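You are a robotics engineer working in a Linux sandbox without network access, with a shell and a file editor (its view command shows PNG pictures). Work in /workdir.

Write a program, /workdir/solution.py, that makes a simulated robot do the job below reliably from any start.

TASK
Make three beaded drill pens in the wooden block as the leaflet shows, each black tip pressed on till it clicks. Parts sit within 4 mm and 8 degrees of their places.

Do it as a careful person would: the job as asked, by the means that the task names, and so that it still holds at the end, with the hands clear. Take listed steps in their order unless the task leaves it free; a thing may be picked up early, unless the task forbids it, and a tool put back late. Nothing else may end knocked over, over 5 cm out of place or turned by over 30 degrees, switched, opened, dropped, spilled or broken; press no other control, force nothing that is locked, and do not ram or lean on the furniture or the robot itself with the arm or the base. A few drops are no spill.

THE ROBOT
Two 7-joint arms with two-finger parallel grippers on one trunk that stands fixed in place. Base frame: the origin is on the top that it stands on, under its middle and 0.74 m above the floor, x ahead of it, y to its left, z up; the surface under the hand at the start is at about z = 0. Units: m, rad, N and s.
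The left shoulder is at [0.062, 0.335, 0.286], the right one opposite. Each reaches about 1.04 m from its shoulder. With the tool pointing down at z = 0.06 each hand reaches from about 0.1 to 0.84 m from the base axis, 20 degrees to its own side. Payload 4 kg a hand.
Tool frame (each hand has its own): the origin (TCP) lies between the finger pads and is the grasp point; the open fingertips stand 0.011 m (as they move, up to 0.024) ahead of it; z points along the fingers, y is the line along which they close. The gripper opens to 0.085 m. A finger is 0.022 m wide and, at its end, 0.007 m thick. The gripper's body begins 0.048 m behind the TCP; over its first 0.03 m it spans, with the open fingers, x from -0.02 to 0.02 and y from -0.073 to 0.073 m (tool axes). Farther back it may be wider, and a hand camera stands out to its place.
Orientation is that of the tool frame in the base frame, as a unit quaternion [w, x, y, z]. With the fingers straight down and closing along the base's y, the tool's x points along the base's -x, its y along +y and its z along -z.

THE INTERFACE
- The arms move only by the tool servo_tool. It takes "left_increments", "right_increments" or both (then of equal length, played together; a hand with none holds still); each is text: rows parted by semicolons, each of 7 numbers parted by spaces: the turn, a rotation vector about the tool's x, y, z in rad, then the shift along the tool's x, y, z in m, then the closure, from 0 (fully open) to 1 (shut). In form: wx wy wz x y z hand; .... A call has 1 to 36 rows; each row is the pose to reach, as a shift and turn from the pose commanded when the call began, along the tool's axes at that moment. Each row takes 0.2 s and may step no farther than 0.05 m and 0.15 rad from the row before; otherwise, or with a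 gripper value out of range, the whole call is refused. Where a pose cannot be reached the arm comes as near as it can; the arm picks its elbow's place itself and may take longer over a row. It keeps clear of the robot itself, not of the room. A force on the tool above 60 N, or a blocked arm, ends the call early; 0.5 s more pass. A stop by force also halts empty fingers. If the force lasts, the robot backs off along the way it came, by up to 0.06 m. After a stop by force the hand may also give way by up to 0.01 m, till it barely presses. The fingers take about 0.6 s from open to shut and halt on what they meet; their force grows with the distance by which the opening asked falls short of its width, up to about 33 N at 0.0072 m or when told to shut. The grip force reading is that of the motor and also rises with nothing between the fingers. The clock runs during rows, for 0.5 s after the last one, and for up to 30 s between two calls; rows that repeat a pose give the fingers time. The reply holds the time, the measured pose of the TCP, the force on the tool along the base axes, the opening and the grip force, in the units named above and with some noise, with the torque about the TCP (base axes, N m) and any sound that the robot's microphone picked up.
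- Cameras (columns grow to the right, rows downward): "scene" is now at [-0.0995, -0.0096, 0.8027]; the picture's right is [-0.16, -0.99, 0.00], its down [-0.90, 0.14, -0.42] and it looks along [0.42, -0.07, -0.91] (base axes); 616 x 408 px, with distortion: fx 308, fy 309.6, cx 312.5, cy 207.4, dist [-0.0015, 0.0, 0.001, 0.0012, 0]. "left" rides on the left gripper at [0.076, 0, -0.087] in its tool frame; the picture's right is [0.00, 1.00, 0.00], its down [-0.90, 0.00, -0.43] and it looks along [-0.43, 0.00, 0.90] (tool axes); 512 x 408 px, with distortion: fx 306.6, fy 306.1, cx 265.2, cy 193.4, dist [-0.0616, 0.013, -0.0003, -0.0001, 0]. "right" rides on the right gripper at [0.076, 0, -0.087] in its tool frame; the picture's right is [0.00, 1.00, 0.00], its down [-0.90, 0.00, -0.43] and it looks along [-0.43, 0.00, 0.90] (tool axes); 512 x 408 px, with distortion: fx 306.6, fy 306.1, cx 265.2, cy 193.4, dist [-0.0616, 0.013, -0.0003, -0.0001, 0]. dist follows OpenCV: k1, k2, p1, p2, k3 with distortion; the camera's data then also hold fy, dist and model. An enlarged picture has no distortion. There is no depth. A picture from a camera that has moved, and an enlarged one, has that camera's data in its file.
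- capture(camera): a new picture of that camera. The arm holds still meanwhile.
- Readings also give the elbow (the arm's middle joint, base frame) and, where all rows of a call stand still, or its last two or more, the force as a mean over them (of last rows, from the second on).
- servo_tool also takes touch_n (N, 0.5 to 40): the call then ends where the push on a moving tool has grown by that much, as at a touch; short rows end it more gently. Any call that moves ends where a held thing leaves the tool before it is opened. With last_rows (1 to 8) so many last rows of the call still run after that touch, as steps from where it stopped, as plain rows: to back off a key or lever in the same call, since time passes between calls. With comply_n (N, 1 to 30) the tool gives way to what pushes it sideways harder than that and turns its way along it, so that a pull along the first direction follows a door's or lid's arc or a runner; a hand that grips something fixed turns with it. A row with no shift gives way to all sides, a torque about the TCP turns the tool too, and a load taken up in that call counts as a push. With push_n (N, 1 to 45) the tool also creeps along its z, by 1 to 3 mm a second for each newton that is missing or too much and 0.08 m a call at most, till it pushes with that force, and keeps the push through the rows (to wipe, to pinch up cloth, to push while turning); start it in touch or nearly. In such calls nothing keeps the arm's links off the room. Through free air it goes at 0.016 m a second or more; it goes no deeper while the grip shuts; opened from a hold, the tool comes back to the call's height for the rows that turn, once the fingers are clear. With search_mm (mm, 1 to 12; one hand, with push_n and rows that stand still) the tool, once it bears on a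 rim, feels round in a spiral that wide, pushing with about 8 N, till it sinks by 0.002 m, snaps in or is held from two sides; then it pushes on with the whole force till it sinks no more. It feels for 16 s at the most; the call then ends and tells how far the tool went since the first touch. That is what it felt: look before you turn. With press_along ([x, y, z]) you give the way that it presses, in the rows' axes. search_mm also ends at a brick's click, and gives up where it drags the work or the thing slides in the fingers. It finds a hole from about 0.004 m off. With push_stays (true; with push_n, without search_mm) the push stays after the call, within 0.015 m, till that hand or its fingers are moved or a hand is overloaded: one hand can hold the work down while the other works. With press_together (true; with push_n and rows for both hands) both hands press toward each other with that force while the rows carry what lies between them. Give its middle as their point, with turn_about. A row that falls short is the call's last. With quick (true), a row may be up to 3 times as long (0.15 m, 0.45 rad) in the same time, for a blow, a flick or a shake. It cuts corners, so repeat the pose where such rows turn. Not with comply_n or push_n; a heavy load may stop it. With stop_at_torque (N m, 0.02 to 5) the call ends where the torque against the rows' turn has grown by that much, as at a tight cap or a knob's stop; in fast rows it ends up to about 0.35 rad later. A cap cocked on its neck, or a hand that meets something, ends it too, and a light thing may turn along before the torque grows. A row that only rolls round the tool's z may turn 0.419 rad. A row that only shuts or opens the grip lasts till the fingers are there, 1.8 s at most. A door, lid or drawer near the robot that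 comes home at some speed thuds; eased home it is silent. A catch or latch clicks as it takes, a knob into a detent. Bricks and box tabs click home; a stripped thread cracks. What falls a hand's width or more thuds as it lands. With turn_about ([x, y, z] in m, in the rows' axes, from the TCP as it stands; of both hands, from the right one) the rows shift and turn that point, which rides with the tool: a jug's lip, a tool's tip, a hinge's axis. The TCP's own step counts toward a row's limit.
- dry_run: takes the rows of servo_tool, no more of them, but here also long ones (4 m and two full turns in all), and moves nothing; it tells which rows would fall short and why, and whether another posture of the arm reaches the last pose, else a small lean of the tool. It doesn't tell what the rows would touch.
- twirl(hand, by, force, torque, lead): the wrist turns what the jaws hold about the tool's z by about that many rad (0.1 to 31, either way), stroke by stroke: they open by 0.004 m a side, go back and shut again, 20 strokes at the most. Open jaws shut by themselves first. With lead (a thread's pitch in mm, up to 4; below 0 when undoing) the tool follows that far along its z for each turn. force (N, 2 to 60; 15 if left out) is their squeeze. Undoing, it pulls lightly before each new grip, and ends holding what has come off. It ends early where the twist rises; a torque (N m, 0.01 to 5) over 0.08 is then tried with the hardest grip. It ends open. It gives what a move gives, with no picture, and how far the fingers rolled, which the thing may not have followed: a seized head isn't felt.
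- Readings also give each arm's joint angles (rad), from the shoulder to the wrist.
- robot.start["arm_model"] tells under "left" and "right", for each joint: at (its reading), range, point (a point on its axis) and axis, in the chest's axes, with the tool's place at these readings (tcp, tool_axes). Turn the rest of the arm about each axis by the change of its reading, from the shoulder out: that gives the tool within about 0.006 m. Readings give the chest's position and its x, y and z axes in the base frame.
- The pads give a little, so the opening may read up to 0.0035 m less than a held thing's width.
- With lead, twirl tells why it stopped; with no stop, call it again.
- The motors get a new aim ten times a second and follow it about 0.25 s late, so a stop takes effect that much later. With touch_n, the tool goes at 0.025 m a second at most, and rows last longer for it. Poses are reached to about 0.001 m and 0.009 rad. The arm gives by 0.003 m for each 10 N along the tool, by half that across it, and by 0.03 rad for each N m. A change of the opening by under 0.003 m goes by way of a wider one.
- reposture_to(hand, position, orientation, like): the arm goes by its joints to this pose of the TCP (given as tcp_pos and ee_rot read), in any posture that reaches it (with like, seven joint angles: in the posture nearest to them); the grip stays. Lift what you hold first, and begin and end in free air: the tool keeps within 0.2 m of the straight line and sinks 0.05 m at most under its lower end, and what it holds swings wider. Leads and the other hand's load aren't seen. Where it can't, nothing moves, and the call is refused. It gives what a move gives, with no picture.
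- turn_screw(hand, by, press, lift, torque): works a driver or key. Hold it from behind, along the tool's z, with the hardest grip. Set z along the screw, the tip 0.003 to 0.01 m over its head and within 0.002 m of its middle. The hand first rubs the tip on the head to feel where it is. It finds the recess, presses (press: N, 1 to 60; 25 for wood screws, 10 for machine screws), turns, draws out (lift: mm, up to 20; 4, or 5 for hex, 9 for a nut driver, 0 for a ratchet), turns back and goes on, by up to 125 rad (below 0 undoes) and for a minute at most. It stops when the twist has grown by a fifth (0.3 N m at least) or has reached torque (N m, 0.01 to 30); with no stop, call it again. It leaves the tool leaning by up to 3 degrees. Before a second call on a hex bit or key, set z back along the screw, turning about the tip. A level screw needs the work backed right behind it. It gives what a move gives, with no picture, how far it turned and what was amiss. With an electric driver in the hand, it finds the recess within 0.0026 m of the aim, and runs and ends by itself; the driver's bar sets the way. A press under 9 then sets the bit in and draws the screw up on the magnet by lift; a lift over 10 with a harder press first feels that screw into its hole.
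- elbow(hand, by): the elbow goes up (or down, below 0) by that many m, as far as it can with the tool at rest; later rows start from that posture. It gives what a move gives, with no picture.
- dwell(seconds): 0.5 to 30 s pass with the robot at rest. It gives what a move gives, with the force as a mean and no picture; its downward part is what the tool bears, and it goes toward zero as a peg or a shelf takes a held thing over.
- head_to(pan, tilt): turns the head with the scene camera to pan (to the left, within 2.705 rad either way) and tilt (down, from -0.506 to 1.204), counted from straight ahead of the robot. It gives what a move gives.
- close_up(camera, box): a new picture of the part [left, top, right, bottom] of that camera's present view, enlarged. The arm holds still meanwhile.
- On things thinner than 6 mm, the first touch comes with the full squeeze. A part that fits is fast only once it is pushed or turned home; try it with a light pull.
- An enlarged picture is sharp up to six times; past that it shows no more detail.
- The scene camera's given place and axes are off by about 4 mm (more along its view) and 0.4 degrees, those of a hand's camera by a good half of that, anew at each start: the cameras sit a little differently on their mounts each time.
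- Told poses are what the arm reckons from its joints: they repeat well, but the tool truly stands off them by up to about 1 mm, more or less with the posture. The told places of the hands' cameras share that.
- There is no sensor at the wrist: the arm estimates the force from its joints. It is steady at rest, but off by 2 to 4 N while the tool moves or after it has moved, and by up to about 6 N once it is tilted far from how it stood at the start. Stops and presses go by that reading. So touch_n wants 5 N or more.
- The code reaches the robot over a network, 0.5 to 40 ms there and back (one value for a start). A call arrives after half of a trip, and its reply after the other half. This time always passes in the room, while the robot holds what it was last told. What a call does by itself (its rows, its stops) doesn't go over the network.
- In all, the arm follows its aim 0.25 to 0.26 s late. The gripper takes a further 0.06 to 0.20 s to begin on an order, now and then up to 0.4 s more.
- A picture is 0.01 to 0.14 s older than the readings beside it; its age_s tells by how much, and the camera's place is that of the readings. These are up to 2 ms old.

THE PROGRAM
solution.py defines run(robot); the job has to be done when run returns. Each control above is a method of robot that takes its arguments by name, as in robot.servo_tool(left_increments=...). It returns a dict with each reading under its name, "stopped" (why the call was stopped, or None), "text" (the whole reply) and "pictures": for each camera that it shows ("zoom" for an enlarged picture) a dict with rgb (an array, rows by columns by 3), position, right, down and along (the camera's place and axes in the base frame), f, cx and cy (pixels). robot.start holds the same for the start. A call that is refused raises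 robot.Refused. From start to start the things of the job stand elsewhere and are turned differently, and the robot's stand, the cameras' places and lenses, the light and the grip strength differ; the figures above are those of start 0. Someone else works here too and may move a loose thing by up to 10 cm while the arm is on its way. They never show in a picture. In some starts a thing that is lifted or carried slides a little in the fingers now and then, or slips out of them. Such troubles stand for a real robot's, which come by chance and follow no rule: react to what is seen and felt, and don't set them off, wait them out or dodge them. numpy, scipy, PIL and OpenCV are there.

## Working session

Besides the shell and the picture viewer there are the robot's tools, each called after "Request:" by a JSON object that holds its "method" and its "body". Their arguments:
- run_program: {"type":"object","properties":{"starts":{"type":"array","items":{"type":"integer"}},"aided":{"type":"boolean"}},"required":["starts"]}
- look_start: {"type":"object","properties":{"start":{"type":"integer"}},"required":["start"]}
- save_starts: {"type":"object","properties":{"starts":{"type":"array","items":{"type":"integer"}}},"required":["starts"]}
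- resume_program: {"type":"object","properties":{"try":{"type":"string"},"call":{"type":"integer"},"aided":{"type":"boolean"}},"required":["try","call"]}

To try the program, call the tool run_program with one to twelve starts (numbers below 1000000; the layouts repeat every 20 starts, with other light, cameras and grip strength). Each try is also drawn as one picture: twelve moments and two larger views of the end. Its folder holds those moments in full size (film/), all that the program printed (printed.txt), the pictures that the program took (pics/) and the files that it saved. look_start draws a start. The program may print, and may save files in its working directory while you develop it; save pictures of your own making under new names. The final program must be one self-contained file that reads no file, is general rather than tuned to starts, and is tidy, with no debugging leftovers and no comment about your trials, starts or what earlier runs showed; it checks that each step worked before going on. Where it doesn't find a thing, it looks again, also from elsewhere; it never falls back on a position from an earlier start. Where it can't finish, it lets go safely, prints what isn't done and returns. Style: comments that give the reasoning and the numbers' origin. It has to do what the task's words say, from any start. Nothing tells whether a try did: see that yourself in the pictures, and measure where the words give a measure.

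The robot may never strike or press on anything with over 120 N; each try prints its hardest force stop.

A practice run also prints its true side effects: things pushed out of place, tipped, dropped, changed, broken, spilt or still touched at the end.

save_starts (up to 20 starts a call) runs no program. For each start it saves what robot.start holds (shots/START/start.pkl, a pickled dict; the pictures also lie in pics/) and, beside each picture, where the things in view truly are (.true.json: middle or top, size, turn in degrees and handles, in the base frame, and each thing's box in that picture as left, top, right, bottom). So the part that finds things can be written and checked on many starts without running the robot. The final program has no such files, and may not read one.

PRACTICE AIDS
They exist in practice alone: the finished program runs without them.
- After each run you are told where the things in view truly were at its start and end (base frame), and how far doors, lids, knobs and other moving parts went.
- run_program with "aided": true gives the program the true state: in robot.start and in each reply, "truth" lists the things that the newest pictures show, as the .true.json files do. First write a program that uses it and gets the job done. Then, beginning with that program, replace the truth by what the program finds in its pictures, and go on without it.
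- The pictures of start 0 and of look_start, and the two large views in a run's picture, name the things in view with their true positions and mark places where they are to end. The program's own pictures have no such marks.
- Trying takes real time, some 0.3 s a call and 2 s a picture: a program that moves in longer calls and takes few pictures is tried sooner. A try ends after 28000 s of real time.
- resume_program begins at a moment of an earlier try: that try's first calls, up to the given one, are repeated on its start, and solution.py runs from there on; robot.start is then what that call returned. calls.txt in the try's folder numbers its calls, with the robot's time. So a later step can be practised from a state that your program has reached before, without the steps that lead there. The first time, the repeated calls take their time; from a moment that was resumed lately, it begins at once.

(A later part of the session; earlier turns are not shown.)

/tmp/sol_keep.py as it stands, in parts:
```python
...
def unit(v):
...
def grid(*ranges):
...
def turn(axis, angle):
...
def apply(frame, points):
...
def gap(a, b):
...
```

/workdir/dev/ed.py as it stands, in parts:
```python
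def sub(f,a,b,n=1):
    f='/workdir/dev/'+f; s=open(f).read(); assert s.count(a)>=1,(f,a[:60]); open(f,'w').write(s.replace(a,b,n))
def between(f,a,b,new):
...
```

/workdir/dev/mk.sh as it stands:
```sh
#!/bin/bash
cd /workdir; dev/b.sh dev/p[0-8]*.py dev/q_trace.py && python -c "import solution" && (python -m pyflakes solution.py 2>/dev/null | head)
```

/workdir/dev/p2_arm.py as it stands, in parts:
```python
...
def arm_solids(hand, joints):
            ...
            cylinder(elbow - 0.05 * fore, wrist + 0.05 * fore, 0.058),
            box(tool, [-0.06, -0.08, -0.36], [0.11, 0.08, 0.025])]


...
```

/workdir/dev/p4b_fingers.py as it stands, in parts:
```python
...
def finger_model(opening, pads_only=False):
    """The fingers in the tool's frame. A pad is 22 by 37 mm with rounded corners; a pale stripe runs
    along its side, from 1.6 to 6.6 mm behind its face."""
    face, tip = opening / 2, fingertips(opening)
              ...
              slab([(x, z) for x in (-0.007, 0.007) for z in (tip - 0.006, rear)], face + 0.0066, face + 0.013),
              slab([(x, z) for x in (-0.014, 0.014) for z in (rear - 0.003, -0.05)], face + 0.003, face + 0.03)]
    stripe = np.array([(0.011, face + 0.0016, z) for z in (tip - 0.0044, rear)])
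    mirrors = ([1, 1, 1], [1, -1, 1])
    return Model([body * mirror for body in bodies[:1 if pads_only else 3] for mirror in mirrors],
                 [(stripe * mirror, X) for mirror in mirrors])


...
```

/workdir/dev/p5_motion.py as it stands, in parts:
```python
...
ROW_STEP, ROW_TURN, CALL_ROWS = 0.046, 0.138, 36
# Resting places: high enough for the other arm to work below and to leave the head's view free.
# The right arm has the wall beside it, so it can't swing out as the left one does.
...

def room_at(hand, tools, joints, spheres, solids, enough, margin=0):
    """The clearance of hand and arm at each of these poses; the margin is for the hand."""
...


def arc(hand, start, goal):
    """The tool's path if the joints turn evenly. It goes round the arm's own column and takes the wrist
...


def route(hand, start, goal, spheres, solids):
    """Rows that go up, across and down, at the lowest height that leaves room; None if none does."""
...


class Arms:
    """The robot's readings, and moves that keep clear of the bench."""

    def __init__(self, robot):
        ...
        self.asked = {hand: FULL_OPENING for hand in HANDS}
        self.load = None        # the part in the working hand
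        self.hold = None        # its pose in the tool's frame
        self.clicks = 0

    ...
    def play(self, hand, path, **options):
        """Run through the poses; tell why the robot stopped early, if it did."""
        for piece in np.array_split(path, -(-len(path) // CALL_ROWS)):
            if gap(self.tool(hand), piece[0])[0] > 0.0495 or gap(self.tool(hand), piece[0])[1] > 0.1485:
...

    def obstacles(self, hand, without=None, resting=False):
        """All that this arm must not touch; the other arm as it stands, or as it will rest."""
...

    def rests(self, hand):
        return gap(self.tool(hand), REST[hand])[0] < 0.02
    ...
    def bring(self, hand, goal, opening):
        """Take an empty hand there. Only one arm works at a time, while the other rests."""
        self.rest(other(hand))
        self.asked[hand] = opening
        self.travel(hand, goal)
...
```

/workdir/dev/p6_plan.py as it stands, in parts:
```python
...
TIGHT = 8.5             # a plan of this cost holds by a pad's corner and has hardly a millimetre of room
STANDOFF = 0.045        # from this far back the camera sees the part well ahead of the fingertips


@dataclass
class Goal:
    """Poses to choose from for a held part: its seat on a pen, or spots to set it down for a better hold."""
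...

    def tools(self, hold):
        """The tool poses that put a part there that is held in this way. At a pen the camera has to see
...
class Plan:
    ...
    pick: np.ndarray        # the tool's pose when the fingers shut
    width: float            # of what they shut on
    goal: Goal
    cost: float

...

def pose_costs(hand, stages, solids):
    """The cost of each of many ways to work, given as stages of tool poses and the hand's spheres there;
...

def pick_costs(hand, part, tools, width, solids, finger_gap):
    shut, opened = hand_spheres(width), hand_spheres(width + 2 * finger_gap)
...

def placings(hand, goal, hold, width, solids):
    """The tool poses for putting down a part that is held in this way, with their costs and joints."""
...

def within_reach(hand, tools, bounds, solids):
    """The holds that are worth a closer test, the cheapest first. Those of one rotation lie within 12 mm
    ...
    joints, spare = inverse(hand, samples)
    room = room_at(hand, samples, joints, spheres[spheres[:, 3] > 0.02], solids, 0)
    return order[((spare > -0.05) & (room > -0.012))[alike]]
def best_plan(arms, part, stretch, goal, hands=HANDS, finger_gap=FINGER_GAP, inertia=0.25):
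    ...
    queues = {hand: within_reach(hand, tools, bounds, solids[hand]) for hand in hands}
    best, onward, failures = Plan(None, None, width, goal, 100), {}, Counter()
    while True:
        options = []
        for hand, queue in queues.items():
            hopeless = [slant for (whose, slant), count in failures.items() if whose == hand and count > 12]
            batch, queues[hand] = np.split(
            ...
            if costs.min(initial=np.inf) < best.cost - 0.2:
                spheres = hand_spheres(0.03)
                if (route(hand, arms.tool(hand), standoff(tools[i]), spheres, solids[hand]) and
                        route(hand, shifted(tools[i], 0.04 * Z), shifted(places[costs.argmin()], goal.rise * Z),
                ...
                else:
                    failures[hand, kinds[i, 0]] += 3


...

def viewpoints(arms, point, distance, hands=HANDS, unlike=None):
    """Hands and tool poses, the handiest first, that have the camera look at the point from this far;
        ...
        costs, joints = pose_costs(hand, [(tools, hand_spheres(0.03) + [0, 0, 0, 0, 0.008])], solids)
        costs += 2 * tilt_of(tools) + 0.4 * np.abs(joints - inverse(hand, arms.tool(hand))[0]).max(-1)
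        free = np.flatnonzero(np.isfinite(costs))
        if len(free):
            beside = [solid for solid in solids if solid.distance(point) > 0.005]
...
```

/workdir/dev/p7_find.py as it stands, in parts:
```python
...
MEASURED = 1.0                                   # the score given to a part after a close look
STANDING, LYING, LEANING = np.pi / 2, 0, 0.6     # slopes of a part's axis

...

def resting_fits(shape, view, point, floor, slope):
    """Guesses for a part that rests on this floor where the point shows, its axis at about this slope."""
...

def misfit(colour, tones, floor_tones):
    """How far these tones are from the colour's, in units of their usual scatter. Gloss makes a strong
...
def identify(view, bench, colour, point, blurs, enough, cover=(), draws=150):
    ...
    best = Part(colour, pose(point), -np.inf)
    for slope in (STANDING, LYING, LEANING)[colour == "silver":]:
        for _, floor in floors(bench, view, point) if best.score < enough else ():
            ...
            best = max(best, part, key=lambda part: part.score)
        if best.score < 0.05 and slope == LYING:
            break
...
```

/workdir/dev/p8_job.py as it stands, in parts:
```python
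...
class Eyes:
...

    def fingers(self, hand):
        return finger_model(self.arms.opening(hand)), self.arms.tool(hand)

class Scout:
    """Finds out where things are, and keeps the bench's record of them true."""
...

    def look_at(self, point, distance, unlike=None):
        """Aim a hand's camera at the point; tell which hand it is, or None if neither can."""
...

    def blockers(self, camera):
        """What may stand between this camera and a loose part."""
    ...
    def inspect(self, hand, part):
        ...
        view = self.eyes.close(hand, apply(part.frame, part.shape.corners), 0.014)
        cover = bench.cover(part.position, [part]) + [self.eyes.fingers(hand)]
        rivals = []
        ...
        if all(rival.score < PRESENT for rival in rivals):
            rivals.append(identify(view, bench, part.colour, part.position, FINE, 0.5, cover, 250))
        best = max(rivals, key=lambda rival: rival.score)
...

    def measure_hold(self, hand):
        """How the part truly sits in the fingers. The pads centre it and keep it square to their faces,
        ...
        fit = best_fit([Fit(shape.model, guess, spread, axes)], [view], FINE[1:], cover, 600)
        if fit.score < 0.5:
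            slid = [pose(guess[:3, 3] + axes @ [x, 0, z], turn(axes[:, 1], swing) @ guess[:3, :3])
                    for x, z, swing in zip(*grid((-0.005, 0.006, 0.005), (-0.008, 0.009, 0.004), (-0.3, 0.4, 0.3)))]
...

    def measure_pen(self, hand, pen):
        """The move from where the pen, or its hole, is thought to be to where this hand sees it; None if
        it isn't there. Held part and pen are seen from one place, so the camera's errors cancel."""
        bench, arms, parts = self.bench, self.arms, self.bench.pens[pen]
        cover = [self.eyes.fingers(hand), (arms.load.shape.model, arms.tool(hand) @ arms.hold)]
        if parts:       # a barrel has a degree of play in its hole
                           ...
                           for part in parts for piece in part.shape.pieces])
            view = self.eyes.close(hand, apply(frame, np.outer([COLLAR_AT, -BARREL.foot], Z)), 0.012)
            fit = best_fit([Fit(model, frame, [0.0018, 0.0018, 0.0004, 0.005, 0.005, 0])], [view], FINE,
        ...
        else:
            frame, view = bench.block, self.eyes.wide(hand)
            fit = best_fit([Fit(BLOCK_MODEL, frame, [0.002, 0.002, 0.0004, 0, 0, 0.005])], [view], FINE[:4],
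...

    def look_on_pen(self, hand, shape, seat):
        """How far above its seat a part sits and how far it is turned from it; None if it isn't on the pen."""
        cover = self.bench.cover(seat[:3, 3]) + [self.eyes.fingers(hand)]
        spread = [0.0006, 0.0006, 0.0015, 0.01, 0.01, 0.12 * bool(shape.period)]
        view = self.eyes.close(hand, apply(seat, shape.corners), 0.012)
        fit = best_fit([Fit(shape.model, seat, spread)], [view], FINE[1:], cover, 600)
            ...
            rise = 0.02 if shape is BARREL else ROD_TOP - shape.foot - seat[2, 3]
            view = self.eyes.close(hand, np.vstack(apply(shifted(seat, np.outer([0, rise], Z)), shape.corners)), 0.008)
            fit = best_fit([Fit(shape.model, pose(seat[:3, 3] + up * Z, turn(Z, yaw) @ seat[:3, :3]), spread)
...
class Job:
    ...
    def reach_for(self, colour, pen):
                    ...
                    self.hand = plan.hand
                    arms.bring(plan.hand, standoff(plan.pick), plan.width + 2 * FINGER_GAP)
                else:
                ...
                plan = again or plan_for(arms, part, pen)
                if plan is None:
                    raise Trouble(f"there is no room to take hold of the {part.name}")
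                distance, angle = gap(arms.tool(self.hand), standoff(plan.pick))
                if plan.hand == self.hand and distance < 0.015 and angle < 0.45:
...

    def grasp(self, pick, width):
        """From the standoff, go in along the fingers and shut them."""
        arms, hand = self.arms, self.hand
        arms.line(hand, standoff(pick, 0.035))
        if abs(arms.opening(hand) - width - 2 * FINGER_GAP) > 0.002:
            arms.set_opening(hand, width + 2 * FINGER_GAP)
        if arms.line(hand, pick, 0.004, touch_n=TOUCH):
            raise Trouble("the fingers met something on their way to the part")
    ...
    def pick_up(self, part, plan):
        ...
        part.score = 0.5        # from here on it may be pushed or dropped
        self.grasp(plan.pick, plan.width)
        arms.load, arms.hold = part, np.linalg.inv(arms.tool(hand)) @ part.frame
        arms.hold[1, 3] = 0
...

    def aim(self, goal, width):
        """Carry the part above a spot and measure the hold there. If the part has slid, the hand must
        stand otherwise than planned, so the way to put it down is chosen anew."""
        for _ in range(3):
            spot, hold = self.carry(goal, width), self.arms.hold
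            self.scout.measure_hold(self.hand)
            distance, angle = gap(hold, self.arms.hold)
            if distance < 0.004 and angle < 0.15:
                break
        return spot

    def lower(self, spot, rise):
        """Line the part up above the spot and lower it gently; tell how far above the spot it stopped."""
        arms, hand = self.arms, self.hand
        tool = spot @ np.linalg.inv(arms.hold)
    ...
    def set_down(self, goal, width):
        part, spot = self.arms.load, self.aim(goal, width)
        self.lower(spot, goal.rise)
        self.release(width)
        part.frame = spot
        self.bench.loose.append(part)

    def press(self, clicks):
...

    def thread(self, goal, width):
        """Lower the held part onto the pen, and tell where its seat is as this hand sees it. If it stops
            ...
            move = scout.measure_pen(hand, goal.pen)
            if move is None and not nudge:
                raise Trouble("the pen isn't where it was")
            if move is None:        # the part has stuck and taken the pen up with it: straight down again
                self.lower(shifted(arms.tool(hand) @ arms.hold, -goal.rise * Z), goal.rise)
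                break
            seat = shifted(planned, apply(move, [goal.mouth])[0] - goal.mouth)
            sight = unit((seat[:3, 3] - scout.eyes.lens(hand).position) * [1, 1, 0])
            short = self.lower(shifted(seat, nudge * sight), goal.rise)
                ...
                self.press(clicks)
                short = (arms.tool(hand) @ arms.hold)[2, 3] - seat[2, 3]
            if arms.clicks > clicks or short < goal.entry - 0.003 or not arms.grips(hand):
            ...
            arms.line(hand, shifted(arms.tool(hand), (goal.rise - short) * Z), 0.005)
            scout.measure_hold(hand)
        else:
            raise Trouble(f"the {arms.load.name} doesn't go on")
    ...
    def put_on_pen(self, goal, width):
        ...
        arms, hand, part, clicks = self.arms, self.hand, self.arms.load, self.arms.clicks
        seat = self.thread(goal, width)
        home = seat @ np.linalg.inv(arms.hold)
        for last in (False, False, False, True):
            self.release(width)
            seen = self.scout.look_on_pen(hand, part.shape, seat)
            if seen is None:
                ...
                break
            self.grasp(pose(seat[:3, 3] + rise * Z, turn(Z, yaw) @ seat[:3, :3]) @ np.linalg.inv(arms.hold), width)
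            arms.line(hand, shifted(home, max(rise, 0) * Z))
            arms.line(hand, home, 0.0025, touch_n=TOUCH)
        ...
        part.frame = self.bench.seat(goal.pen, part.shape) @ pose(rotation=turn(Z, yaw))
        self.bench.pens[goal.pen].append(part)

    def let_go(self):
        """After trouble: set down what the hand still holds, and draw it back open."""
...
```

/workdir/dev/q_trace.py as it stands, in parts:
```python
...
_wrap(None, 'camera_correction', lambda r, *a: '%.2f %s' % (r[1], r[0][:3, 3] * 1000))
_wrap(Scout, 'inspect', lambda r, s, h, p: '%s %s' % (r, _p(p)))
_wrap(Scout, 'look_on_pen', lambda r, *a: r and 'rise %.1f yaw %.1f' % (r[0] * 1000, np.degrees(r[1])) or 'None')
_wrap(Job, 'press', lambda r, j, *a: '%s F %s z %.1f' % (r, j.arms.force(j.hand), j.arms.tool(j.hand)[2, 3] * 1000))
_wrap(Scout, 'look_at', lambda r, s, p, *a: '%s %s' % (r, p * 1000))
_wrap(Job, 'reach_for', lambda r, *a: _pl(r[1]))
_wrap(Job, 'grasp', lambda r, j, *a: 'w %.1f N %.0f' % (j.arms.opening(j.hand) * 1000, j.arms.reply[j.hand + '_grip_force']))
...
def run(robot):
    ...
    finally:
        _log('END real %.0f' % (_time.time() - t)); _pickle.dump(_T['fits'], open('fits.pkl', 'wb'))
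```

View /tmp/a.png

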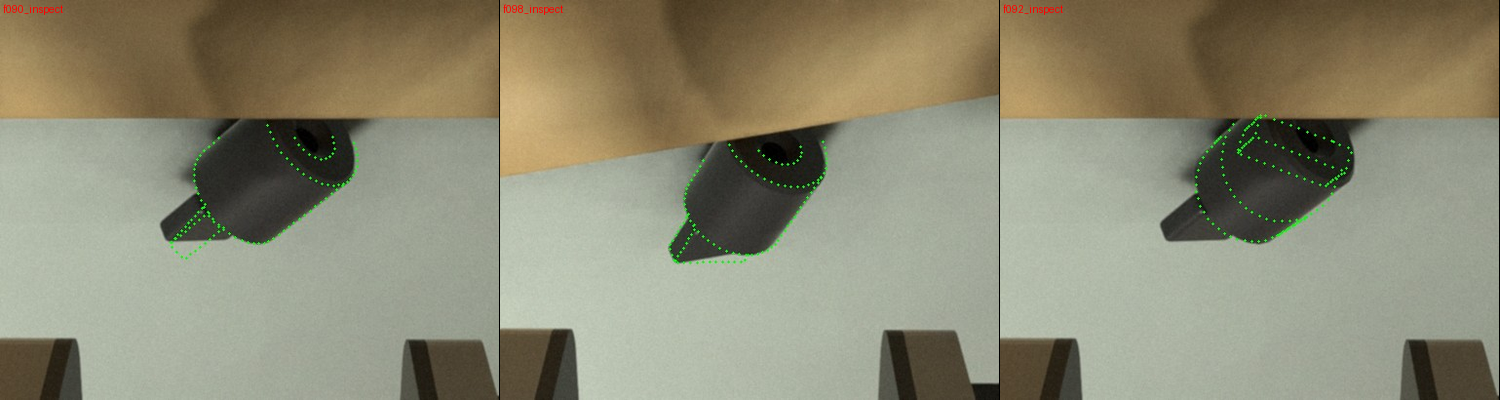

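```bash
cd /workdir; cp -r dev /tmp/dev_s5_start; cat > /tmp/e1.py <<'E'
exec(open('/workdir/dev/ed.py').read())
D='/workdir/dev/'
# ---- p2: finer outline of the other hand
sub(D+'p2_arm.py','''            box(tool, [-0.06, -0.08, -0.36], [0.11, 0.08, 0.025])]''',
'''            box(tool, [-0.062, -0.058, -0.36], [0.11, 0.058, -0.072]),
            box(tool, [-0.022, -0.075, -0.09], [0.022, 0.075, 0.025])]''')
# ---- p4b: links and wrist hide things too
sub(D+'p4b_fingers.py','''              slab([(x, z) for x in (-0.014, 0.014) for z in (rear - 0.003, -0.05)], face + 0.003, face + 0.03)]
''','''              np.array([(x, y, z) for x in (-0.0175, 0.0175) for y, z in (
                  (face + 0.003, rear - 0.004), (face + 0.03, rear - 0.006), (0.071, -0.075), (0.006, -0.06))]),
              slab([(x, z) for x in (-0.04, 0.04) for z in (-0.075, -0.3)], 0, 0.042)]
''')
sub(D+'p4b_fingers.py','bodies[:1 if pads_only else 3]','bodies[:1 if pads_only else None]')
sub(D+'p4b_fingers.py','''"""The fingers in the tool's frame. A pad is 22 by 37 mm with rounded corners; a pale stripe runs
    along its side, from 1.6 to 6.6 mm behind its face."""''','''"""Pads, fingers, links and palm in the tool's frame. A pad is 22 by 37 mm with rounded corners; a pale
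    stripe runs along its side, from 1.6 to 6.6 mm behind its face."""''')
# ---- p5
between(D+'p5_motion.py','def room_at(','def arc(','''def room_at(hand, tools, joints, spheres, solids, enough):
    """The clearance of the hand, and that of the arm, at each of these poses."""
    elbow, wrist, _ = forward(hand, joints)
    return np.array([clearance(placed(spheres, tools), solids, enough),
                     clearance(arm_spheres(hand, elbow, wrist), solids, enough)])


''')
between(D+'p5_motion.py','def route(','class Arms','''def lifted(hand, tool, height):
    """The pose raised to this height, or as far toward it as the arm can reach."""
    poses = shifted(tool, np.outer(np.linspace(0, max(height - tool[2, 3], 0), 12), Z))
    return poses[max(np.logical_and.accumulate(inverse(hand, poses)[1] > -0.05).sum() - 1, 0)]


def route(hand, start, goal, spheres, solids, lowest=0):
    """Rows that go up, across and down, at the lowest height that leaves room; None if none does. The arm
    follows late and so cuts corners: the middle of a long way needs up to 18 mm more than its ends."""
    best, most = None, 0.3
    for height in (0, 0.07, 0.10, 0.14, 0.18, 0.22, 0.27, 0.33, 0.40):
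        first, last = (lifted(hand, end, max(height, lowest)) for end in (start, goal))
        across = arc(hand, first, last)
        fine = np.concatenate([straight(a, b, 0.014) for a, b in zip([first, *across, last], [*across, last, goal])])
        away = np.minimum(gap(fine, start)[0], np.linalg.norm((fine - goal)[:, :2, 3], axis=-1))
        by_hand, by_arm = room_at(hand, fine, inverse(hand, fine)[0], spheres, solids, 0.02) + SLACK
        share = np.min(by_hand / (0.0005 + np.minimum(0.2 * away, 0.018))) if by_arm.min() > -0.003 else 0
        if share > most:
            up, down = (straight(a, b, 0.035) if gap(a, b)[0] > 0 else np.empty((0, 4, 4))
                        for a, b in ((start, first), (last, goal)))
            best, most = (up, across, down), share + 0.1
        if share > 1:
            break
    return best


''')
sub(D+'p5_motion.py','''# Resting places:''','''# What was planned has to stay possible when the true poses differ from the planned ones by this much.
SLACK = 0.0012
# Resting places:''')
sub(D+'p5_motion.py','''        self.load = None        # the part in the working hand
        self.hold = None        # its pose in the tool's frame
''','''        self.load = None        # the part that is held,
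        self.holder = None      # the hand that holds it,
        self.hold = None        # and its pose in that tool's frame
''')
between(D+'p5_motion.py','    def obstacles(','    def rests(','''    def holds(self, hand):
        return self.load is not None and self.holder == hand

    def load_frame(self):
        return self.tool(self.holder) @ self.hold

    def obstacles(self, hand, without=None, resting=False):
        """All that this arm must not touch; the other arm as it stands, or as it will rest."""
        idle, solids = other(hand), TRUNK + (self.bench.solids(without) if self.bench else [])
        if self.holds(idle):
            solids += self.load.shape.solids(self.load_frame())
        elif resting and not self.rests(idle):
            return solids + arm_solids(idle, inverse(idle, REST[idle])[0])
        return solids + arm_solids(idle, self.joints(idle))

    def outline(self, hand):
        if self.holds(hand):
            return np.vstack([hand_spheres(self.opening(hand)), self.load.shape.spheres(self.hold)])
        return hand_spheres(self.asked[hand])

    def travel(self, hand, goal, lowest=0):
        """Move through free air. Rows are quick, but let the elbow wander; where it would wander far
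        or come near the wall, the arm crosses by its joints instead, which also rights the elbow."""
        way = route(hand, self.tool(hand), goal, self.outline(hand), self.obstacles(hand), lowest)
        if way is None:
            raise Trouble(f"the {hand} arm finds no free way")
        up, across, down = way
        path = np.concatenate([up, across, down])
        course = follow(hand, self.joints(hand), path)
        elbows, wrists, _ = forward(hand, course)
        strays = np.linalg.norm(elbows - forward(hand, inverse(hand, path)[0])[0], axis=-1)
        if (strays[-1] < 0.10 and np.all(np.abs(course) < JOINT_LIMIT - 0.02)
                and clearance(arm_spheres(hand, elbows, wrists), self.obstacles(hand)).min() > 0):
            stopped = self.play(hand, path)
        else:
            stopped = self.play(hand, up)
            try:
                stopped = stopped or self.reposture(hand, across[-1])
            except Trouble:     # the robot itself wants more room for that
                if lowest > 0.3:
                    raise
                return self.travel(hand, goal, max(lowest, across[-1, 2, 3]) + 0.07)
            stopped = stopped or self.play(hand, down)
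        distance, angle = gap(self.tool(hand), goal)
        if stopped or distance > 0.01 or angle > 0.05:
            raise Trouble(f"the {hand} arm didn't arrive: {stopped or 'it fell short'}")

    def reposture(self, hand, goal):
        return self.call("reposture_to", hand=hand, position=goal[:3, 3].tolist(),
                         orientation=Rotation.from_matrix(goal[:3, :3]).as_quat()[[3, 0, 1, 2]].tolist(),
                         like=inverse(hand, goal)[0].tolist())["stopped"]

''')
sub(D+'p5_motion.py','''        for piece in np.array_split(path, -(-len(path) // CALL_ROWS)):''','''        for piece in np.array_split(path, -(-len(path) // CALL_ROWS)) if len(path) else ():''')
sub(D+'p5_motion.py','''        """Take an empty hand there. Only one arm works at a time, while the other rests."""
        self.rest(other(hand))
''','''        """Take an empty hand there. The other arm rests meanwhile, unless it holds a part up to be seen."""
        if not self.holds(other(hand)):
            self.rest(other(hand))
''')
# ---- p6
P=D+'p6_plan.py'
between(P,'    def tools(self, hold):','@dataclass\nclass Plan','''    def tools(self, hold, slack=0):
        """The tool poses that put a part there that is held in this way. At a pen the hand's camera has to
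        see the part from the side, and a tip has to be pressed along the fingers."""
        tools, give = self.spots @ np.linalg.inv(hold), 50 * slack
        tilts = tilt_of(tools) - give
        if self.pen is None:
            return tools[(tilts < np.radians(58)) & (np.abs(tools[:, 2, 1]) < 0.4 + give)]
        sight = tools[:, 2, :3] @ unit(0.02 * Z - CAMERA_AT)
        seen = (sight > -0.945 - give / 3) & (sight < 0.1 + give) | (self.shape is BARREL)
        return tools[seen & (tilts < np.radians(20 if self.shape is TIP else 92))]


''')
sub(P,'''    width: float            # of what they shut on
''','''    width: float            # of what they shut on
    opening: float          # before that
''')
between(P,'def pose_costs(','def pick_costs(','''def pose_costs(hand, stages, solids, slack=0):
    """The cost of each of many ways to work, given as stages of tool poses and the hand's spheres there;
    infinite where one is out of reach or touches something. Also the joints at the first stage."""
    solved = [inverse(hand, tools) for tools, _ in stages]
    spare = np.min([spare for _, spare in solved], axis=0)
    room = np.where(spare > -30 * slack, 0.004, -1.0)
    for (tools, spheres), (joints, _) in zip(stages, solved):
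        alive = room > -slack
        room[alive] = np.minimum(room[alive], room_at(hand, tools[alive], joints[alive], spheres, solids, 0.004).min(0))
    costs = 2.5 * (1 - room / 0.004) ** 2 + 4 * np.maximum(0.2 - spare, 0)
    return np.where(room > -slack, costs, np.inf), solved[0][0]


''')
between(P,'def placings(','def within_reach(','''def placings(hand, goal, hold, width, solids, slack=0):
    """The tool poses for putting down a part that is held in this way, with their costs and joints."""
    tools, shut, opened = goal.tools(hold, slack), hand_spheres(width), hand_spheres(width + 2 * RELEASE_GAP)
    costs, joints = pose_costs(hand, [(tools, opened), (standoff(tools, 0.02), opened), (standoff(tools), opened)] + [
        (shifted(tools, share * goal.rise * Z), shut) for share in (0, 0.2, 0.6, 1)], solids, slack)
    return tools, costs + 1.5 * tilt_of(tools), joints


''')
sub(P,'spheres[spheres[:, 3] > 0.02], solids, 0)','spheres[spheres[:, 3] > 0.02], solids, 0).min(0)')
sub(P,'Plan(None, None, width, goal, 100)','Plan(None, None, width, width + 2 * finger_gap, goal, 100)')
between(P,'                spheres = hand_spheres(0.03)\n                if (route','                else:\n                    failures[hand, kinds[i, 0]] += 3','''                laden = np.vstack([hand_spheres(width), part.shape.spheres(in_hand[i])])
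                if (route(hand, arms.tool(hand), standoff(tools[i]), hand_spheres(best.opening), solids[hand]) and
                        route(hand, shifted(tools[i], 0.04 * Z), shifted(places[costs.argmin()], goal.rise * Z),
                              laden, solids[hand])):
                    best = replace(best, hand=hand, pick=tools[i], cost=costs.min())
''')
between(P,'def viewpoints(','    options = []\n    for hand in hands:\n        solids = arms.obstacles(hand, resting=True)','''def slide_for(arms, part):
    """A way to get a part out of a corner where no finger fits beside it: the open fingers come down
    astride it, as low as its surroundings let them, and move along their closing line. One pushes, and
    the other keeps it from rolling off. Gives hand, tool pose, opening and shift; or None."""
    bench, points = arms.bench, apply(part.frame, part.shape.corners)
    floor, top = points[:, 2].min(), points[:, 2].max()
    beside = [solid for solid in bench.solids(part) + TRUNK if solid.frame[2, 3] + solid.extent[2] > floor + 0.004]
    options = []
    for bearing in np.arange(0, 6.2, np.pi / 12):
        axes = turn(Z, bearing)
        track = part.position * [1, 1, 0] + (floor + 0.005) * Z + np.outer(np.linspace(0, SLIDE, 7), axes[:, 1])
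        room = np.min([solid.distance(track) for solid in beside], axis=0)
        low, high = (points @ axes).min(0), (points @ axes).max(0)
        opening = high[1] - low[1] + 2 * FINGER_GAP
        if (room[0] < 0.004 or room.min() < room[0] or opening > FULL_OPENING       # on a pin, or no way out
                or floor > BOARD_TOP / 2 and not bench.over(BOARD, track[-1], -0.012)):
            continue
        sides, tilts, heights = grid((0, 4, np.pi), (-0.75, 0.8, 0.25), (floor + 0.002, top - 0.0025, 0.001))
        rotations = tool_rotation(bearing + sides, tilts)
        # The lowest corner of the pads goes to that height, over the part's middle.
        corners = np.column_stack([0.0066 * np.sign(-rotations[:, 2, 0]).round(), 0 * tilts,
                                   0 * tilts + fingertips(opening) - 0.0044])
        middle = axes @ (low + high) / 2 * [1, 1, 0] + np.outer(heights + 0.0044, Z)
        tools = pose(middle - np.einsum("nij,nj->ni", rotations, corners), rotations)
        stages = [(standoff(shifted(tools, share * SLIDE * axes[:, 1]), back), hand_spheres(opening))
                  for share in (0, 0.5, 1) for back in (0, STANDOFF)]
        for hand in HANDS:
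            costs = (pose_costs(hand, stages, arms.obstacles(hand, part, resting=True))[0] + 2 * np.abs(tilts)
                     + 600 * (heights - floor) - 200 * min(room[-1], 0.06))
            options.append((costs.min(), hand, tools[costs.argmin()], opening, SLIDE * axes[:, 1]))
    cost, *way = min(options, key=lambda option: option[0], default=[np.inf])
    return way if cost < np.inf else None


def viewpoints(arms, point, distance, hands=HANDS, across=np.zeros(3)):
    """Hands and tool poses, the handiest first, that have the camera look at the point from this far;
    if a direction is given, then across it rather than along it."""
    rotations = tool_rotation(*grid((0, 6.2, np.pi / 12), (-0.45, 0.7, 0.225)))
    rotations = rotations[rotations[:, 2] @ CAMERA_LOOKS < -0.6]
    tools = pose(point - rotations @ (CAMERA_AT + distance * CAMERA_LOOKS), rotations)
''')
sub(P,'''        costs += 2 * tilt_of(tools) + 0.4 * np.abs(joints - inverse(hand, arms.tool(hand))[0]).max(-1)
''','''        costs += 2 * tilt_of(tools) + 0.4 * np.abs(joints - inverse(hand, arms.tool(hand))[0]).max(-1)
        costs += 5 * np.abs(rotations @ CAMERA_LOOKS @ across)
''')
sub(P,'''STANDOFF = 0.045 ''','''SLIDE = 0.032           # how far a part is drawn out of a corner
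STANDOFF = 0.045 ''')
E
python /tmp/e1.py; cat dev/ed.py
```

```text
def sub(f,a,b,n=1):
    f='/workdir/dev/'+f; s=open(f).read(); assert s.count(a)>=1,(f,a[:60]); open(f,'w').write(s.replace(a,b,n))
def between(f,a,b,new):
    f='/workdir/dev/'+f; s=open(f).read(); i=s.index(a); j=s.index(b,i) if b else len(s); open(f,'w').write(s[:i]+new+s[j:])Traceback (most recent call last):
  File "/tmp/e1.py", line 4, in <module>
    sub(D+'p2_arm.py','''            box(tool, [-0.06, -0.08, -0.36], [0.11, 0.08, 0.025])]''',
    ~~~^^^^^^^^^^^^^^^^^^^^^^^^^^^^^^^^^^^^^^^^^^^^^^^^^^^^^^^^^^^^^^^^^^^^^^^^^^^^^^^^^^^^^^^^
    '''            box(tool, [-0.062, -0.058, -0.36], [0.11, 0.058, -0.072]),
    ^^^^^^^^^^^^^^^^^^^^^^^^^^^^^^^^^^^^^^^^^^^^^^^^^^^^^^^^^^^^^^^^^^^^^^^^^
                box(tool, [-0.022, -0.075, -0.09], [0.022, 0.075, 0.025])]''')
                ^^^^^^^^^^^^^^^^^^^^^^^^^^^^^^^^^^^^^^^^^^^^^^^^^^^^^^^^^^^^^^
  File "<string>", line 2, in sub
FileNotFoundError: [Errno 2] No such file or directory: '/workdir/dev//workdir/dev/p2_arm.py'
```

```bash
cd /workdir; sed -i "s#^D='/workdir/dev/'#D=''#" /tmp/e1.py; python /tmp/e1.py && cat > /tmp/e2.py <<'E'
exec(open('/workdir/dev/ed.py').read())
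F='p7_find.py'
between(F,'def resting_fits(','def misfit(','''class RestingFit(Fit):
    """One picture hardly tells how far off a part is; that it touches its floor does. So every pose is
    moved along the line of sight till it does."""

    def __init__(self, shape, eye, floor, *arguments):
        super().__init__(shape.model, *arguments)
        self.corners, self.eye, self.floor = shape.corners, eye, floor

    def pose_at(self, offset):
        frame = super().pose_at(offset)
        sight = frame[:3, 3] - self.eye
        return shifted(frame, sight * (self.floor - apply(frame, self.corners)[:, 2].min()) / sight[2])


def slopes_of(shape):
    """How steeply a resting part's axis may rise, the commonest way first. A lying barrel sags from its
    collar toward its rod, and a lying tip may sink onto its blade; any part may lean on an edge."""
    if shape is BARREL:
        return -0.06, 0.15, -0.25
    return (STANDING, 0, -0.3, LEANING) if shape is TIP else (STANDING, 0, LEANING)


def resting_fits(shape, view, point, floor, slope):
    """Guesses for a part that rests on this floor where the point shows, its axis at about this slope."""
    centre, support = view.level_with(point, floor + shape.width / 2), (shape, view.position, floor)
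    if slope == STANDING:
        return [RestingFit(*support, pose(centre, turn(Z, yaw)), [0.003, 0.003, 0, 0, 0, 0.2 * bool(shape.period)])
                for yaw in np.arange(0, shape.period or 0.1, 0.4)]
    # A bead lies on a flat, and a tip with its blade any way up. What shows of a barrel is its body.
    rolls, rolling = ((0, np.pi / 2), 0.5) if shape is TIP else ((shape.period / 2,), 0.1 * (slope > 0))
    step, ahead, lengthwise = (0.26, 0.018, 0.012) if shape is BARREL else (0.52, 0, 0.16 * shape.length)
    spread = [0.002, 0.003, lengthwise, step / 2, 0.03 + 0.35 * abs(slope), rolling]
    fits = []
    for bearing in np.arange(0, np.pi if shape.reversible and not slope else 6.2, step):
        axes = turn(Z, bearing) @ turn(Y, -slope) @ frame_along(X, Z)
        fits += [RestingFit(*support, pose(centre + ahead * axes[:, 2], axes @ turn(Z, roll)), spread, axes)
                 for roll in rolls]
    return fits


''')
sub(F,'STANDING, LYING, LEANING = np.pi / 2, 0, 0.6     # slopes of a part\'s axis','STANDING, LEANING = np.pi / 2, 0.6               # slopes of a part\'s axis')
sub(F,'for slope in (STANDING, LYING, LEANING)[colour == "silver":]:','for slope in slopes_of(SHAPE_OF[colour]):')
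sub(F,'if best.score < 0.05 and slope == LYING:','if best.score < 0.05 and slope != STANDING:')

J='p8_job.py'
between(J,'    def look_at(','    def blockers(','''    def look_at(self, point, distance, **wishes):
        """Aim a hand's camera at the point; tell which hand it is, or None if none can."""
        for hand, tool in viewpoints(self.arms, point, distance, **wishes)[:24:2]:
            if route(hand, self.arms.tool(hand), tool, hand_spheres(0.03), self.arms.obstacles(hand, resting=True)):
                self.arms.bring(hand, tool, 0.03)
                return hand
        return None

    def watcher(self):
        """The hand whose camera is to see the held part go to its place. A barrel reaches out of its own
        hand's view, or behind the fingers, so the other hand comes and looks at it from the side."""
        arms, holder = self.arms, self.arms.holder
        if arms.load.shape is not BARREL:
            return holder
        frame = arms.load_frame()
        swing = np.cross(arms.tool(holder)[:3, 1], frame[:3, 2])
        return self.look_at(apply(frame, [-0.04 * Z])[0], 0.21, hands=[other(holder)], across=swing) or holder

    def measure_bench(self):
        sight = np.zeros(3)
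        for _ in range(3):
            hand = self.look_at(self.bench.point(-0.012, 0, BLOCK_TOP), 0.22, across=sight)
            if hand is None:
                break
            view = self.eyes.wide(hand)
            fits = [Fit(BENCH_MODEL, shifted(self.bench.frame, [x, y, 0]), [0.005, 0.005, 0.0003, 0, 0, 0.015])
                    for x in (-0.01, 0, 0.01) for y in (-0.01, 0, 0.01)]
            fit = best_fit(fits, [view], (0.008, 0.004, 0.002, 0.001, 0.0005), self.eyes.hands(), 500)
            if fit.score > SURE:
                return fit.frame
            sight = view.frame[:3, 2]
        raise Trouble("the hands' cameras don't find the block")

''')
between(J,'    def fingers(self, hand):','class Scout','''    def hands(self):
        """The hands that are at work, as things that hide others."""
        return [(finger_model(self.arms.opening(hand)), self.arms.tool(hand))
                for hand in HANDS if not self.arms.rests(hand)]


''')
sub(J,'cover = bench.cover(part.position, [part]) + [self.eyes.fingers(hand)]','cover = bench.cover(part.position, [part]) + self.eyes.hands()')
sub(J,'part.position, FINE, 0.5, cover, 250)','part.position, FINE, 0.62, cover, 250)')
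between(J,'    def measure_hold(','    def measure_pen(','''    def measure_hold(self, camera):
        """Note how the part truly sits in the fingers; tell whether it showed. The pads centre it and keep
        it square to their faces, but it can slide and swing between them."""
        arms, shape = self.arms, self.arms.load.shape
        tool, guess = arms.tool(arms.holder), arms.load_frame()
        axes = frame_along(guess[:3, 2], np.cross(tool[:3, 1], guess[:3, 2]))
        view = self.eyes.close(camera, apply(guess, shape.corners), 0.009 + 0.1 * shape.length)
        cover = self.eyes.hands()
        if shape is BARREL:     # seen by the other arm, whose errors aren't the holder's
            spread, swings = [0.002, 0.001, 0.002, 0.004, 0.02, 0], (-0.5, 0.55, 0.1)
        else:
            spread, swings = [0.0012, 0.0004, 0.0012, 0.02, 0.04, 0.05 * bool(shape.period)], (-0.3, 0.4, 0.3)
        fit = best_fit([Fit(shape.model, guess, spread, axes)], [view], FINE[shape is not BARREL:], cover, 600)
        if fit.score < SURE + 0.08 * (shape is not BARREL):
            pads = apply(tool, [[0, 0, fingertips(0.01) - 0.006]])[0]
            slid = [pose(pads + axes @ [x, 0, z], turn(axes[:, 1], swing)) @ shifted(guess, -pads)
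                    for x, z, swing in zip(*grid((-0.005, 0.006, 0.005), (-0.008, 0.009, 0.004), swings))]
            far = best_fit([Fit(shape.model, frame, np.multiply(spread, [2, 1, 2, 2, 3, 2]), axes) for frame in slid],
                           [view], FINE, cover)
            fit = far if far.score > fit.score + 0.07 else fit
        if fit.score > PRESENT:
            arms.hold = np.linalg.inv(tool) @ fit.frame
        return fit.score > PRESENT

''')
sub(J,'''    def measure_pen(self, hand, pen):
        """The move from where the pen, or its hole, is thought to be to where this hand sees it; None if''','''    def measure_pen(self, camera, pen):
        """The move from where the pen, or its hole, is thought to be to where this camera sees it; None if''')
sub(J,'cover = [self.eyes.fingers(hand), (arms.load.shape.model, arms.tool(hand) @ arms.hold)]','cover = self.eyes.hands() + [(arms.load.shape.model, arms.load_frame())]')
sub(J,'view = self.eyes.close(hand, apply(frame, np.outer([COLLAR_AT','view = self.eyes.close(camera, apply(frame, np.outer([COLLAR_AT')
sub(J,'frame, view = bench.block, self.eyes.wide(hand)','frame, view = bench.block, self.eyes.wide(camera)')
sub(J,'def look_on_pen(self, hand, shape, seat):','def look_on_pen(self, camera, shape, seat):')
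sub(J,'cover = self.bench.cover(seat[:3, 3]) + [self.eyes.fingers(hand)]','cover = self.bench.cover(seat[:3, 3]) + self.eyes.hands()')
sub(J,'view = self.eyes.close(hand, apply(seat, shape.corners), 0.012)','view = self.eyes.close(camera, apply(seat, shape.corners), 0.012)')
sub(J,'view = self.eyes.close(hand, np.vstack(apply(shifted(seat','view = self.eyes.close(camera, np.vstack(apply(shifted(seat')
sub(J,'''        if fit.score < 0.5:
            rise = 0.02''','''        if fit.score < SURE + 0.08 * (shape is not BARREL):
            rise = 0.02''')
# job
sub(J,'arms.bring(plan.hand, standoff(plan.pick), plan.width + 2 * FINGER_GAP)','arms.bring(plan.hand, standoff(plan.pick), plan.opening)')
sub(J,'''                if plan is None:
                    raise Trouble(f"there is no room to take hold of the {part.name}")
''','''                if plan is None and self.slide(part):
                    break
                plan = plan or plan_for(arms, part, pen, finger_gap=FINGER_GAP / 2)
                if plan is None:
                    raise Trouble(f"there is no room to take hold of the {part.name}")
''')
between(J,'    def grasp(','        if arms.line(hand, pick, 0.004','''    def slide(self, part):
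        """Draw a part out of its corner; tell whether there was a way to."""
        arms, way = self.arms, slide_for(self.arms, part)
        if way:
            self.hand, tool, opening, shift = way
            arms.bring(self.hand, standoff(tool), opening)
            part.score = 0.5
            for goal in (tool, shifted(tool, shift)):
                if arms.line(self.hand, goal, 0.003, touch_n=TOUCH):
                    raise Trouble(f"the fingers met something beside the {part.name}")
            part.frame = shifted(part.frame, shift * (1 - FINGER_GAP / SLIDE))
            arms.line(self.hand, standoff(shifted(tool, shift * (1 - FINGER_GAP / SLIDE)), 0.002))
            arms.line(self.hand, standoff(arms.tool(self.hand)), 0.01)
        return bool(way)

    def grasp(self, pick, width, opening):
        """From the standoff, go in along the fingers and shut them."""
        arms, hand = self.arms, self.hand
        arms.line(hand, standoff(pick, 0.035))
        if abs(arms.opening(hand) - opening) > 0.0015:
            arms.set_opening(hand, opening)
''')
sub(J,'''        self.grasp(plan.pick, plan.width)
        arms.load, arms.hold = part, np''','''        self.grasp(plan.pick, plan.width, plan.opening)
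        arms.load, arms.holder, arms.hold = part, hand, np''')
sub(J,'''        arms, hand = self.arms, self.hand
        solids = arms.obstacles(hand)
        tools, costs, joints = placings(hand, goal, arms.hold, width, solids)''','''        arms, hand = self.arms, self.hand
        arms.rest(other(hand))
        solids = arms.obstacles(hand)
        tools, costs, joints = placings(hand, goal, arms.hold, width, solids, SLACK)''')
between(J,'    def aim(','    def lower(','''    def aim(self, goal, width):
        """Carry the part above a spot and measure the hold there; tell the spot and the camera that watches.
        If the part has slid, the hand must stand otherwise than planned, so its way is chosen anew."""
        for _ in range(3):
            spot, hold = self.carry(goal, width), self.arms.hold
            camera = self.scout.watcher()
            if not self.scout.measure_hold(camera) and goal.pen is not None:
                raise Trouble(f"the {self.arms.load.name} doesn't show between the fingers")
            distance, angle = gap(hold, self.arms.hold)
            if distance < 0.005 and angle < 0.15:
                break
        return spot, camera

''')
sub(J,'''        part, spot = self.arms.load, self.aim(goal, width)
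        self.lower(spot, goal.rise)
        self.release(width)
        part.frame = spot
        self.bench.loose.append(part)
''','''        part, (spot, _) = self.arms.load, self.aim(goal, width)
        self.lower(spot, goal.rise)
        self.release(width)
        part.frame = spot
        self.bench.loose.append(part)
        self.arms.rest(other(self.hand))
''')
between(J,'    def thread(','            if move is None and not nudge','''    def thread(self, goal, planned, camera):
        """Lower the held part onto the pen, and tell where its seat is as this camera sees it. If it stops
        on the rim, it is lifted and tried a little nearer or farther: that is what a picture tells worst."""
        arms, hand, scout, clicks = self.arms, self.hand, self.scout, self.arms.clicks
        for nudge in (0, 0.0012, -0.0012, 0.0024, -0.0024):
            move = scout.measure_pen(camera, goal.pen)
''')
sub(J,'self.lower(shifted(arms.tool(hand) @ arms.hold, -goal.rise * Z), goal.rise)','self.lower(shifted(arms.load_frame(), -goal.rise * Z), goal.rise)')
sub(J,'scout.eyes.lens(hand).position) * [1, 1, 0])','scout.eyes.lens(camera).position) * [1, 1, 0])')
sub(J,'short = (arms.tool(hand) @ arms.hold)[2, 3] - seat[2, 3]','short = arms.load_frame()[2, 3] - seat[2, 3]')
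sub(J,'''            scout.measure_hold(hand)
        else:''','''            scout.measure_hold(camera)
        else:''')
sub(J,'''        seat = self.thread(goal, width)
''','''        planned, camera = self.aim(goal, width)
        seat = self.thread(goal, planned, camera)
''')
sub(J,'self.scout.look_on_pen(hand, part.shape, seat)','self.scout.look_on_pen(camera, part.shape, seat)')
sub(J,'''            self.grasp(pose(seat[:3, 3] + rise * Z, turn(Z, yaw) @ seat[:3, :3]) @ np.linalg.inv(arms.hold), width)
''','''            there = pose(seat[:3, 3] + rise * Z, turn(Z, yaw) @ seat[:3, :3])
            self.grasp(there @ np.linalg.inv(arms.hold), width, width + 2 * RELEASE_GAP)
''')
sub(J,'''        self.bench.pens[goal.pen].append(part)
''','''        self.bench.pens[goal.pen].append(part)
        arms.rest(other(hand))
''')
Q='q_trace.py'
sub(Q,"_wrap(Scout, 'look_at', lambda r, s, p, *a: '%s %s' % (r, p * 1000))","_wrap(Scout, 'look_at', lambda r, s, p, *a: '%s %s' % (r, p * 1000))\n_wrap(Job, 'slide', lambda r, j, p: '%s %s' % (r, _p(p)))")
sub(Q,"_wrap(Scout, 'inspect', lambda r, s, h, p: '%s %s' % (r, _p(p)))","_wrap(Scout, 'inspect', lambda r, s, h, p: _T.setdefault('seen', []).append((r, p.colour, p.frame)) or '%s %s%s' % (r, _p(p), '' if p.upright else ' slope %.0f' % np.degrees(np.arcsin(p.axis[2]))))")
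sub(Q,"_pickle.dump(_T['fits'], open('fits.pkl', 'wb'))","_pickle.dump(_T['fits'], open('fits.pkl', 'wb')); _pickle.dump(_T.get('seen'), open('seen.pkl', 'wb'))")
E
python /tmp/e2.py; dev/mk.sh; grep -n "fingers(" dev/p*.py
```

```text
(no output)
```

```bash
cd /workdir; cat >> dev/lg.py <<'E'
def fits_of(run): return {f['n']:f for f in pickle.load(open(glob.glob(f'/workdir/runs/{run}/fits.pkl')[0],'rb'))}
def view_of(f):
    told,frame,focal,centre,dist=f['cam']
    v=View(dict(rgb=cv2.imdecode(f['png'],1),right=told[:3,0],down=told[:3,1],along=told[:3,2],position=told[:3,3],f=focal[0],fy=focal[1],cx=centre[0],cy=centre[1],dist=dist)); v.frame=frame; return v
E
cat > /tmp/t.py <<'E'
exec(open('/workdir/dev/lg.py').read())
F=fits_of('015_start3'); ims=[]
for n in (90,98,104,115,127,140):
    f=F[n]; v=view_of(f); b=Bench(f['bench'],f['bench'],np.eye(4)); t=time.time()
    cover=b.cover(f['frame'][:3,3])+[(finger_model(f['opening']),f['tool'])]
    p=identify(v,b,'black',f['guess'][:3,3],FINE,0.62,cover,250)
    print(n,'%.2f'%p.score,p.position,p.axis,p.frame[:3,1],'%.1fs'%(time.time()-t)); ims.append(overlay(v,[(TIP.model,p.frame)],cover))
    if n==140: pickle.dump(p.frame,open('/tmp/tip3.pkl','wb'))
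sheet(ims,3,400)
E
OMP_NUM_THREADS=1 timeout 500 python /tmp/t.py
```

```text
90 0.46 [ 0.203 -0.367  0.007] [-0.802  0.597 -0.027] [-0.256 -0.384 -0.887] 1.3s
98 0.61 [ 0.203 -0.367  0.007] [-0.792  0.61  -0.017] [0.535 0.708 0.462] 1.3s
104 0.60 [ 0.203 -0.367  0.007] [-0.793  0.609 -0.002] [0.547 0.715 0.436] 1.3s
115 0.63 [ 0.203 -0.368  0.007] [-0.788  0.615 -0.012] [0.531 0.691 0.491] 0.9s
127 0.56 [ 0.203 -0.367  0.007] [-0.791  0.612  0.018] [0.561 0.714 0.419] 1.2s
140 0.54 [ 0.205 -0.37   0.007] [-0.782  0.624 -0.   ] [0.619 0.776 0.123] 1.2s
```

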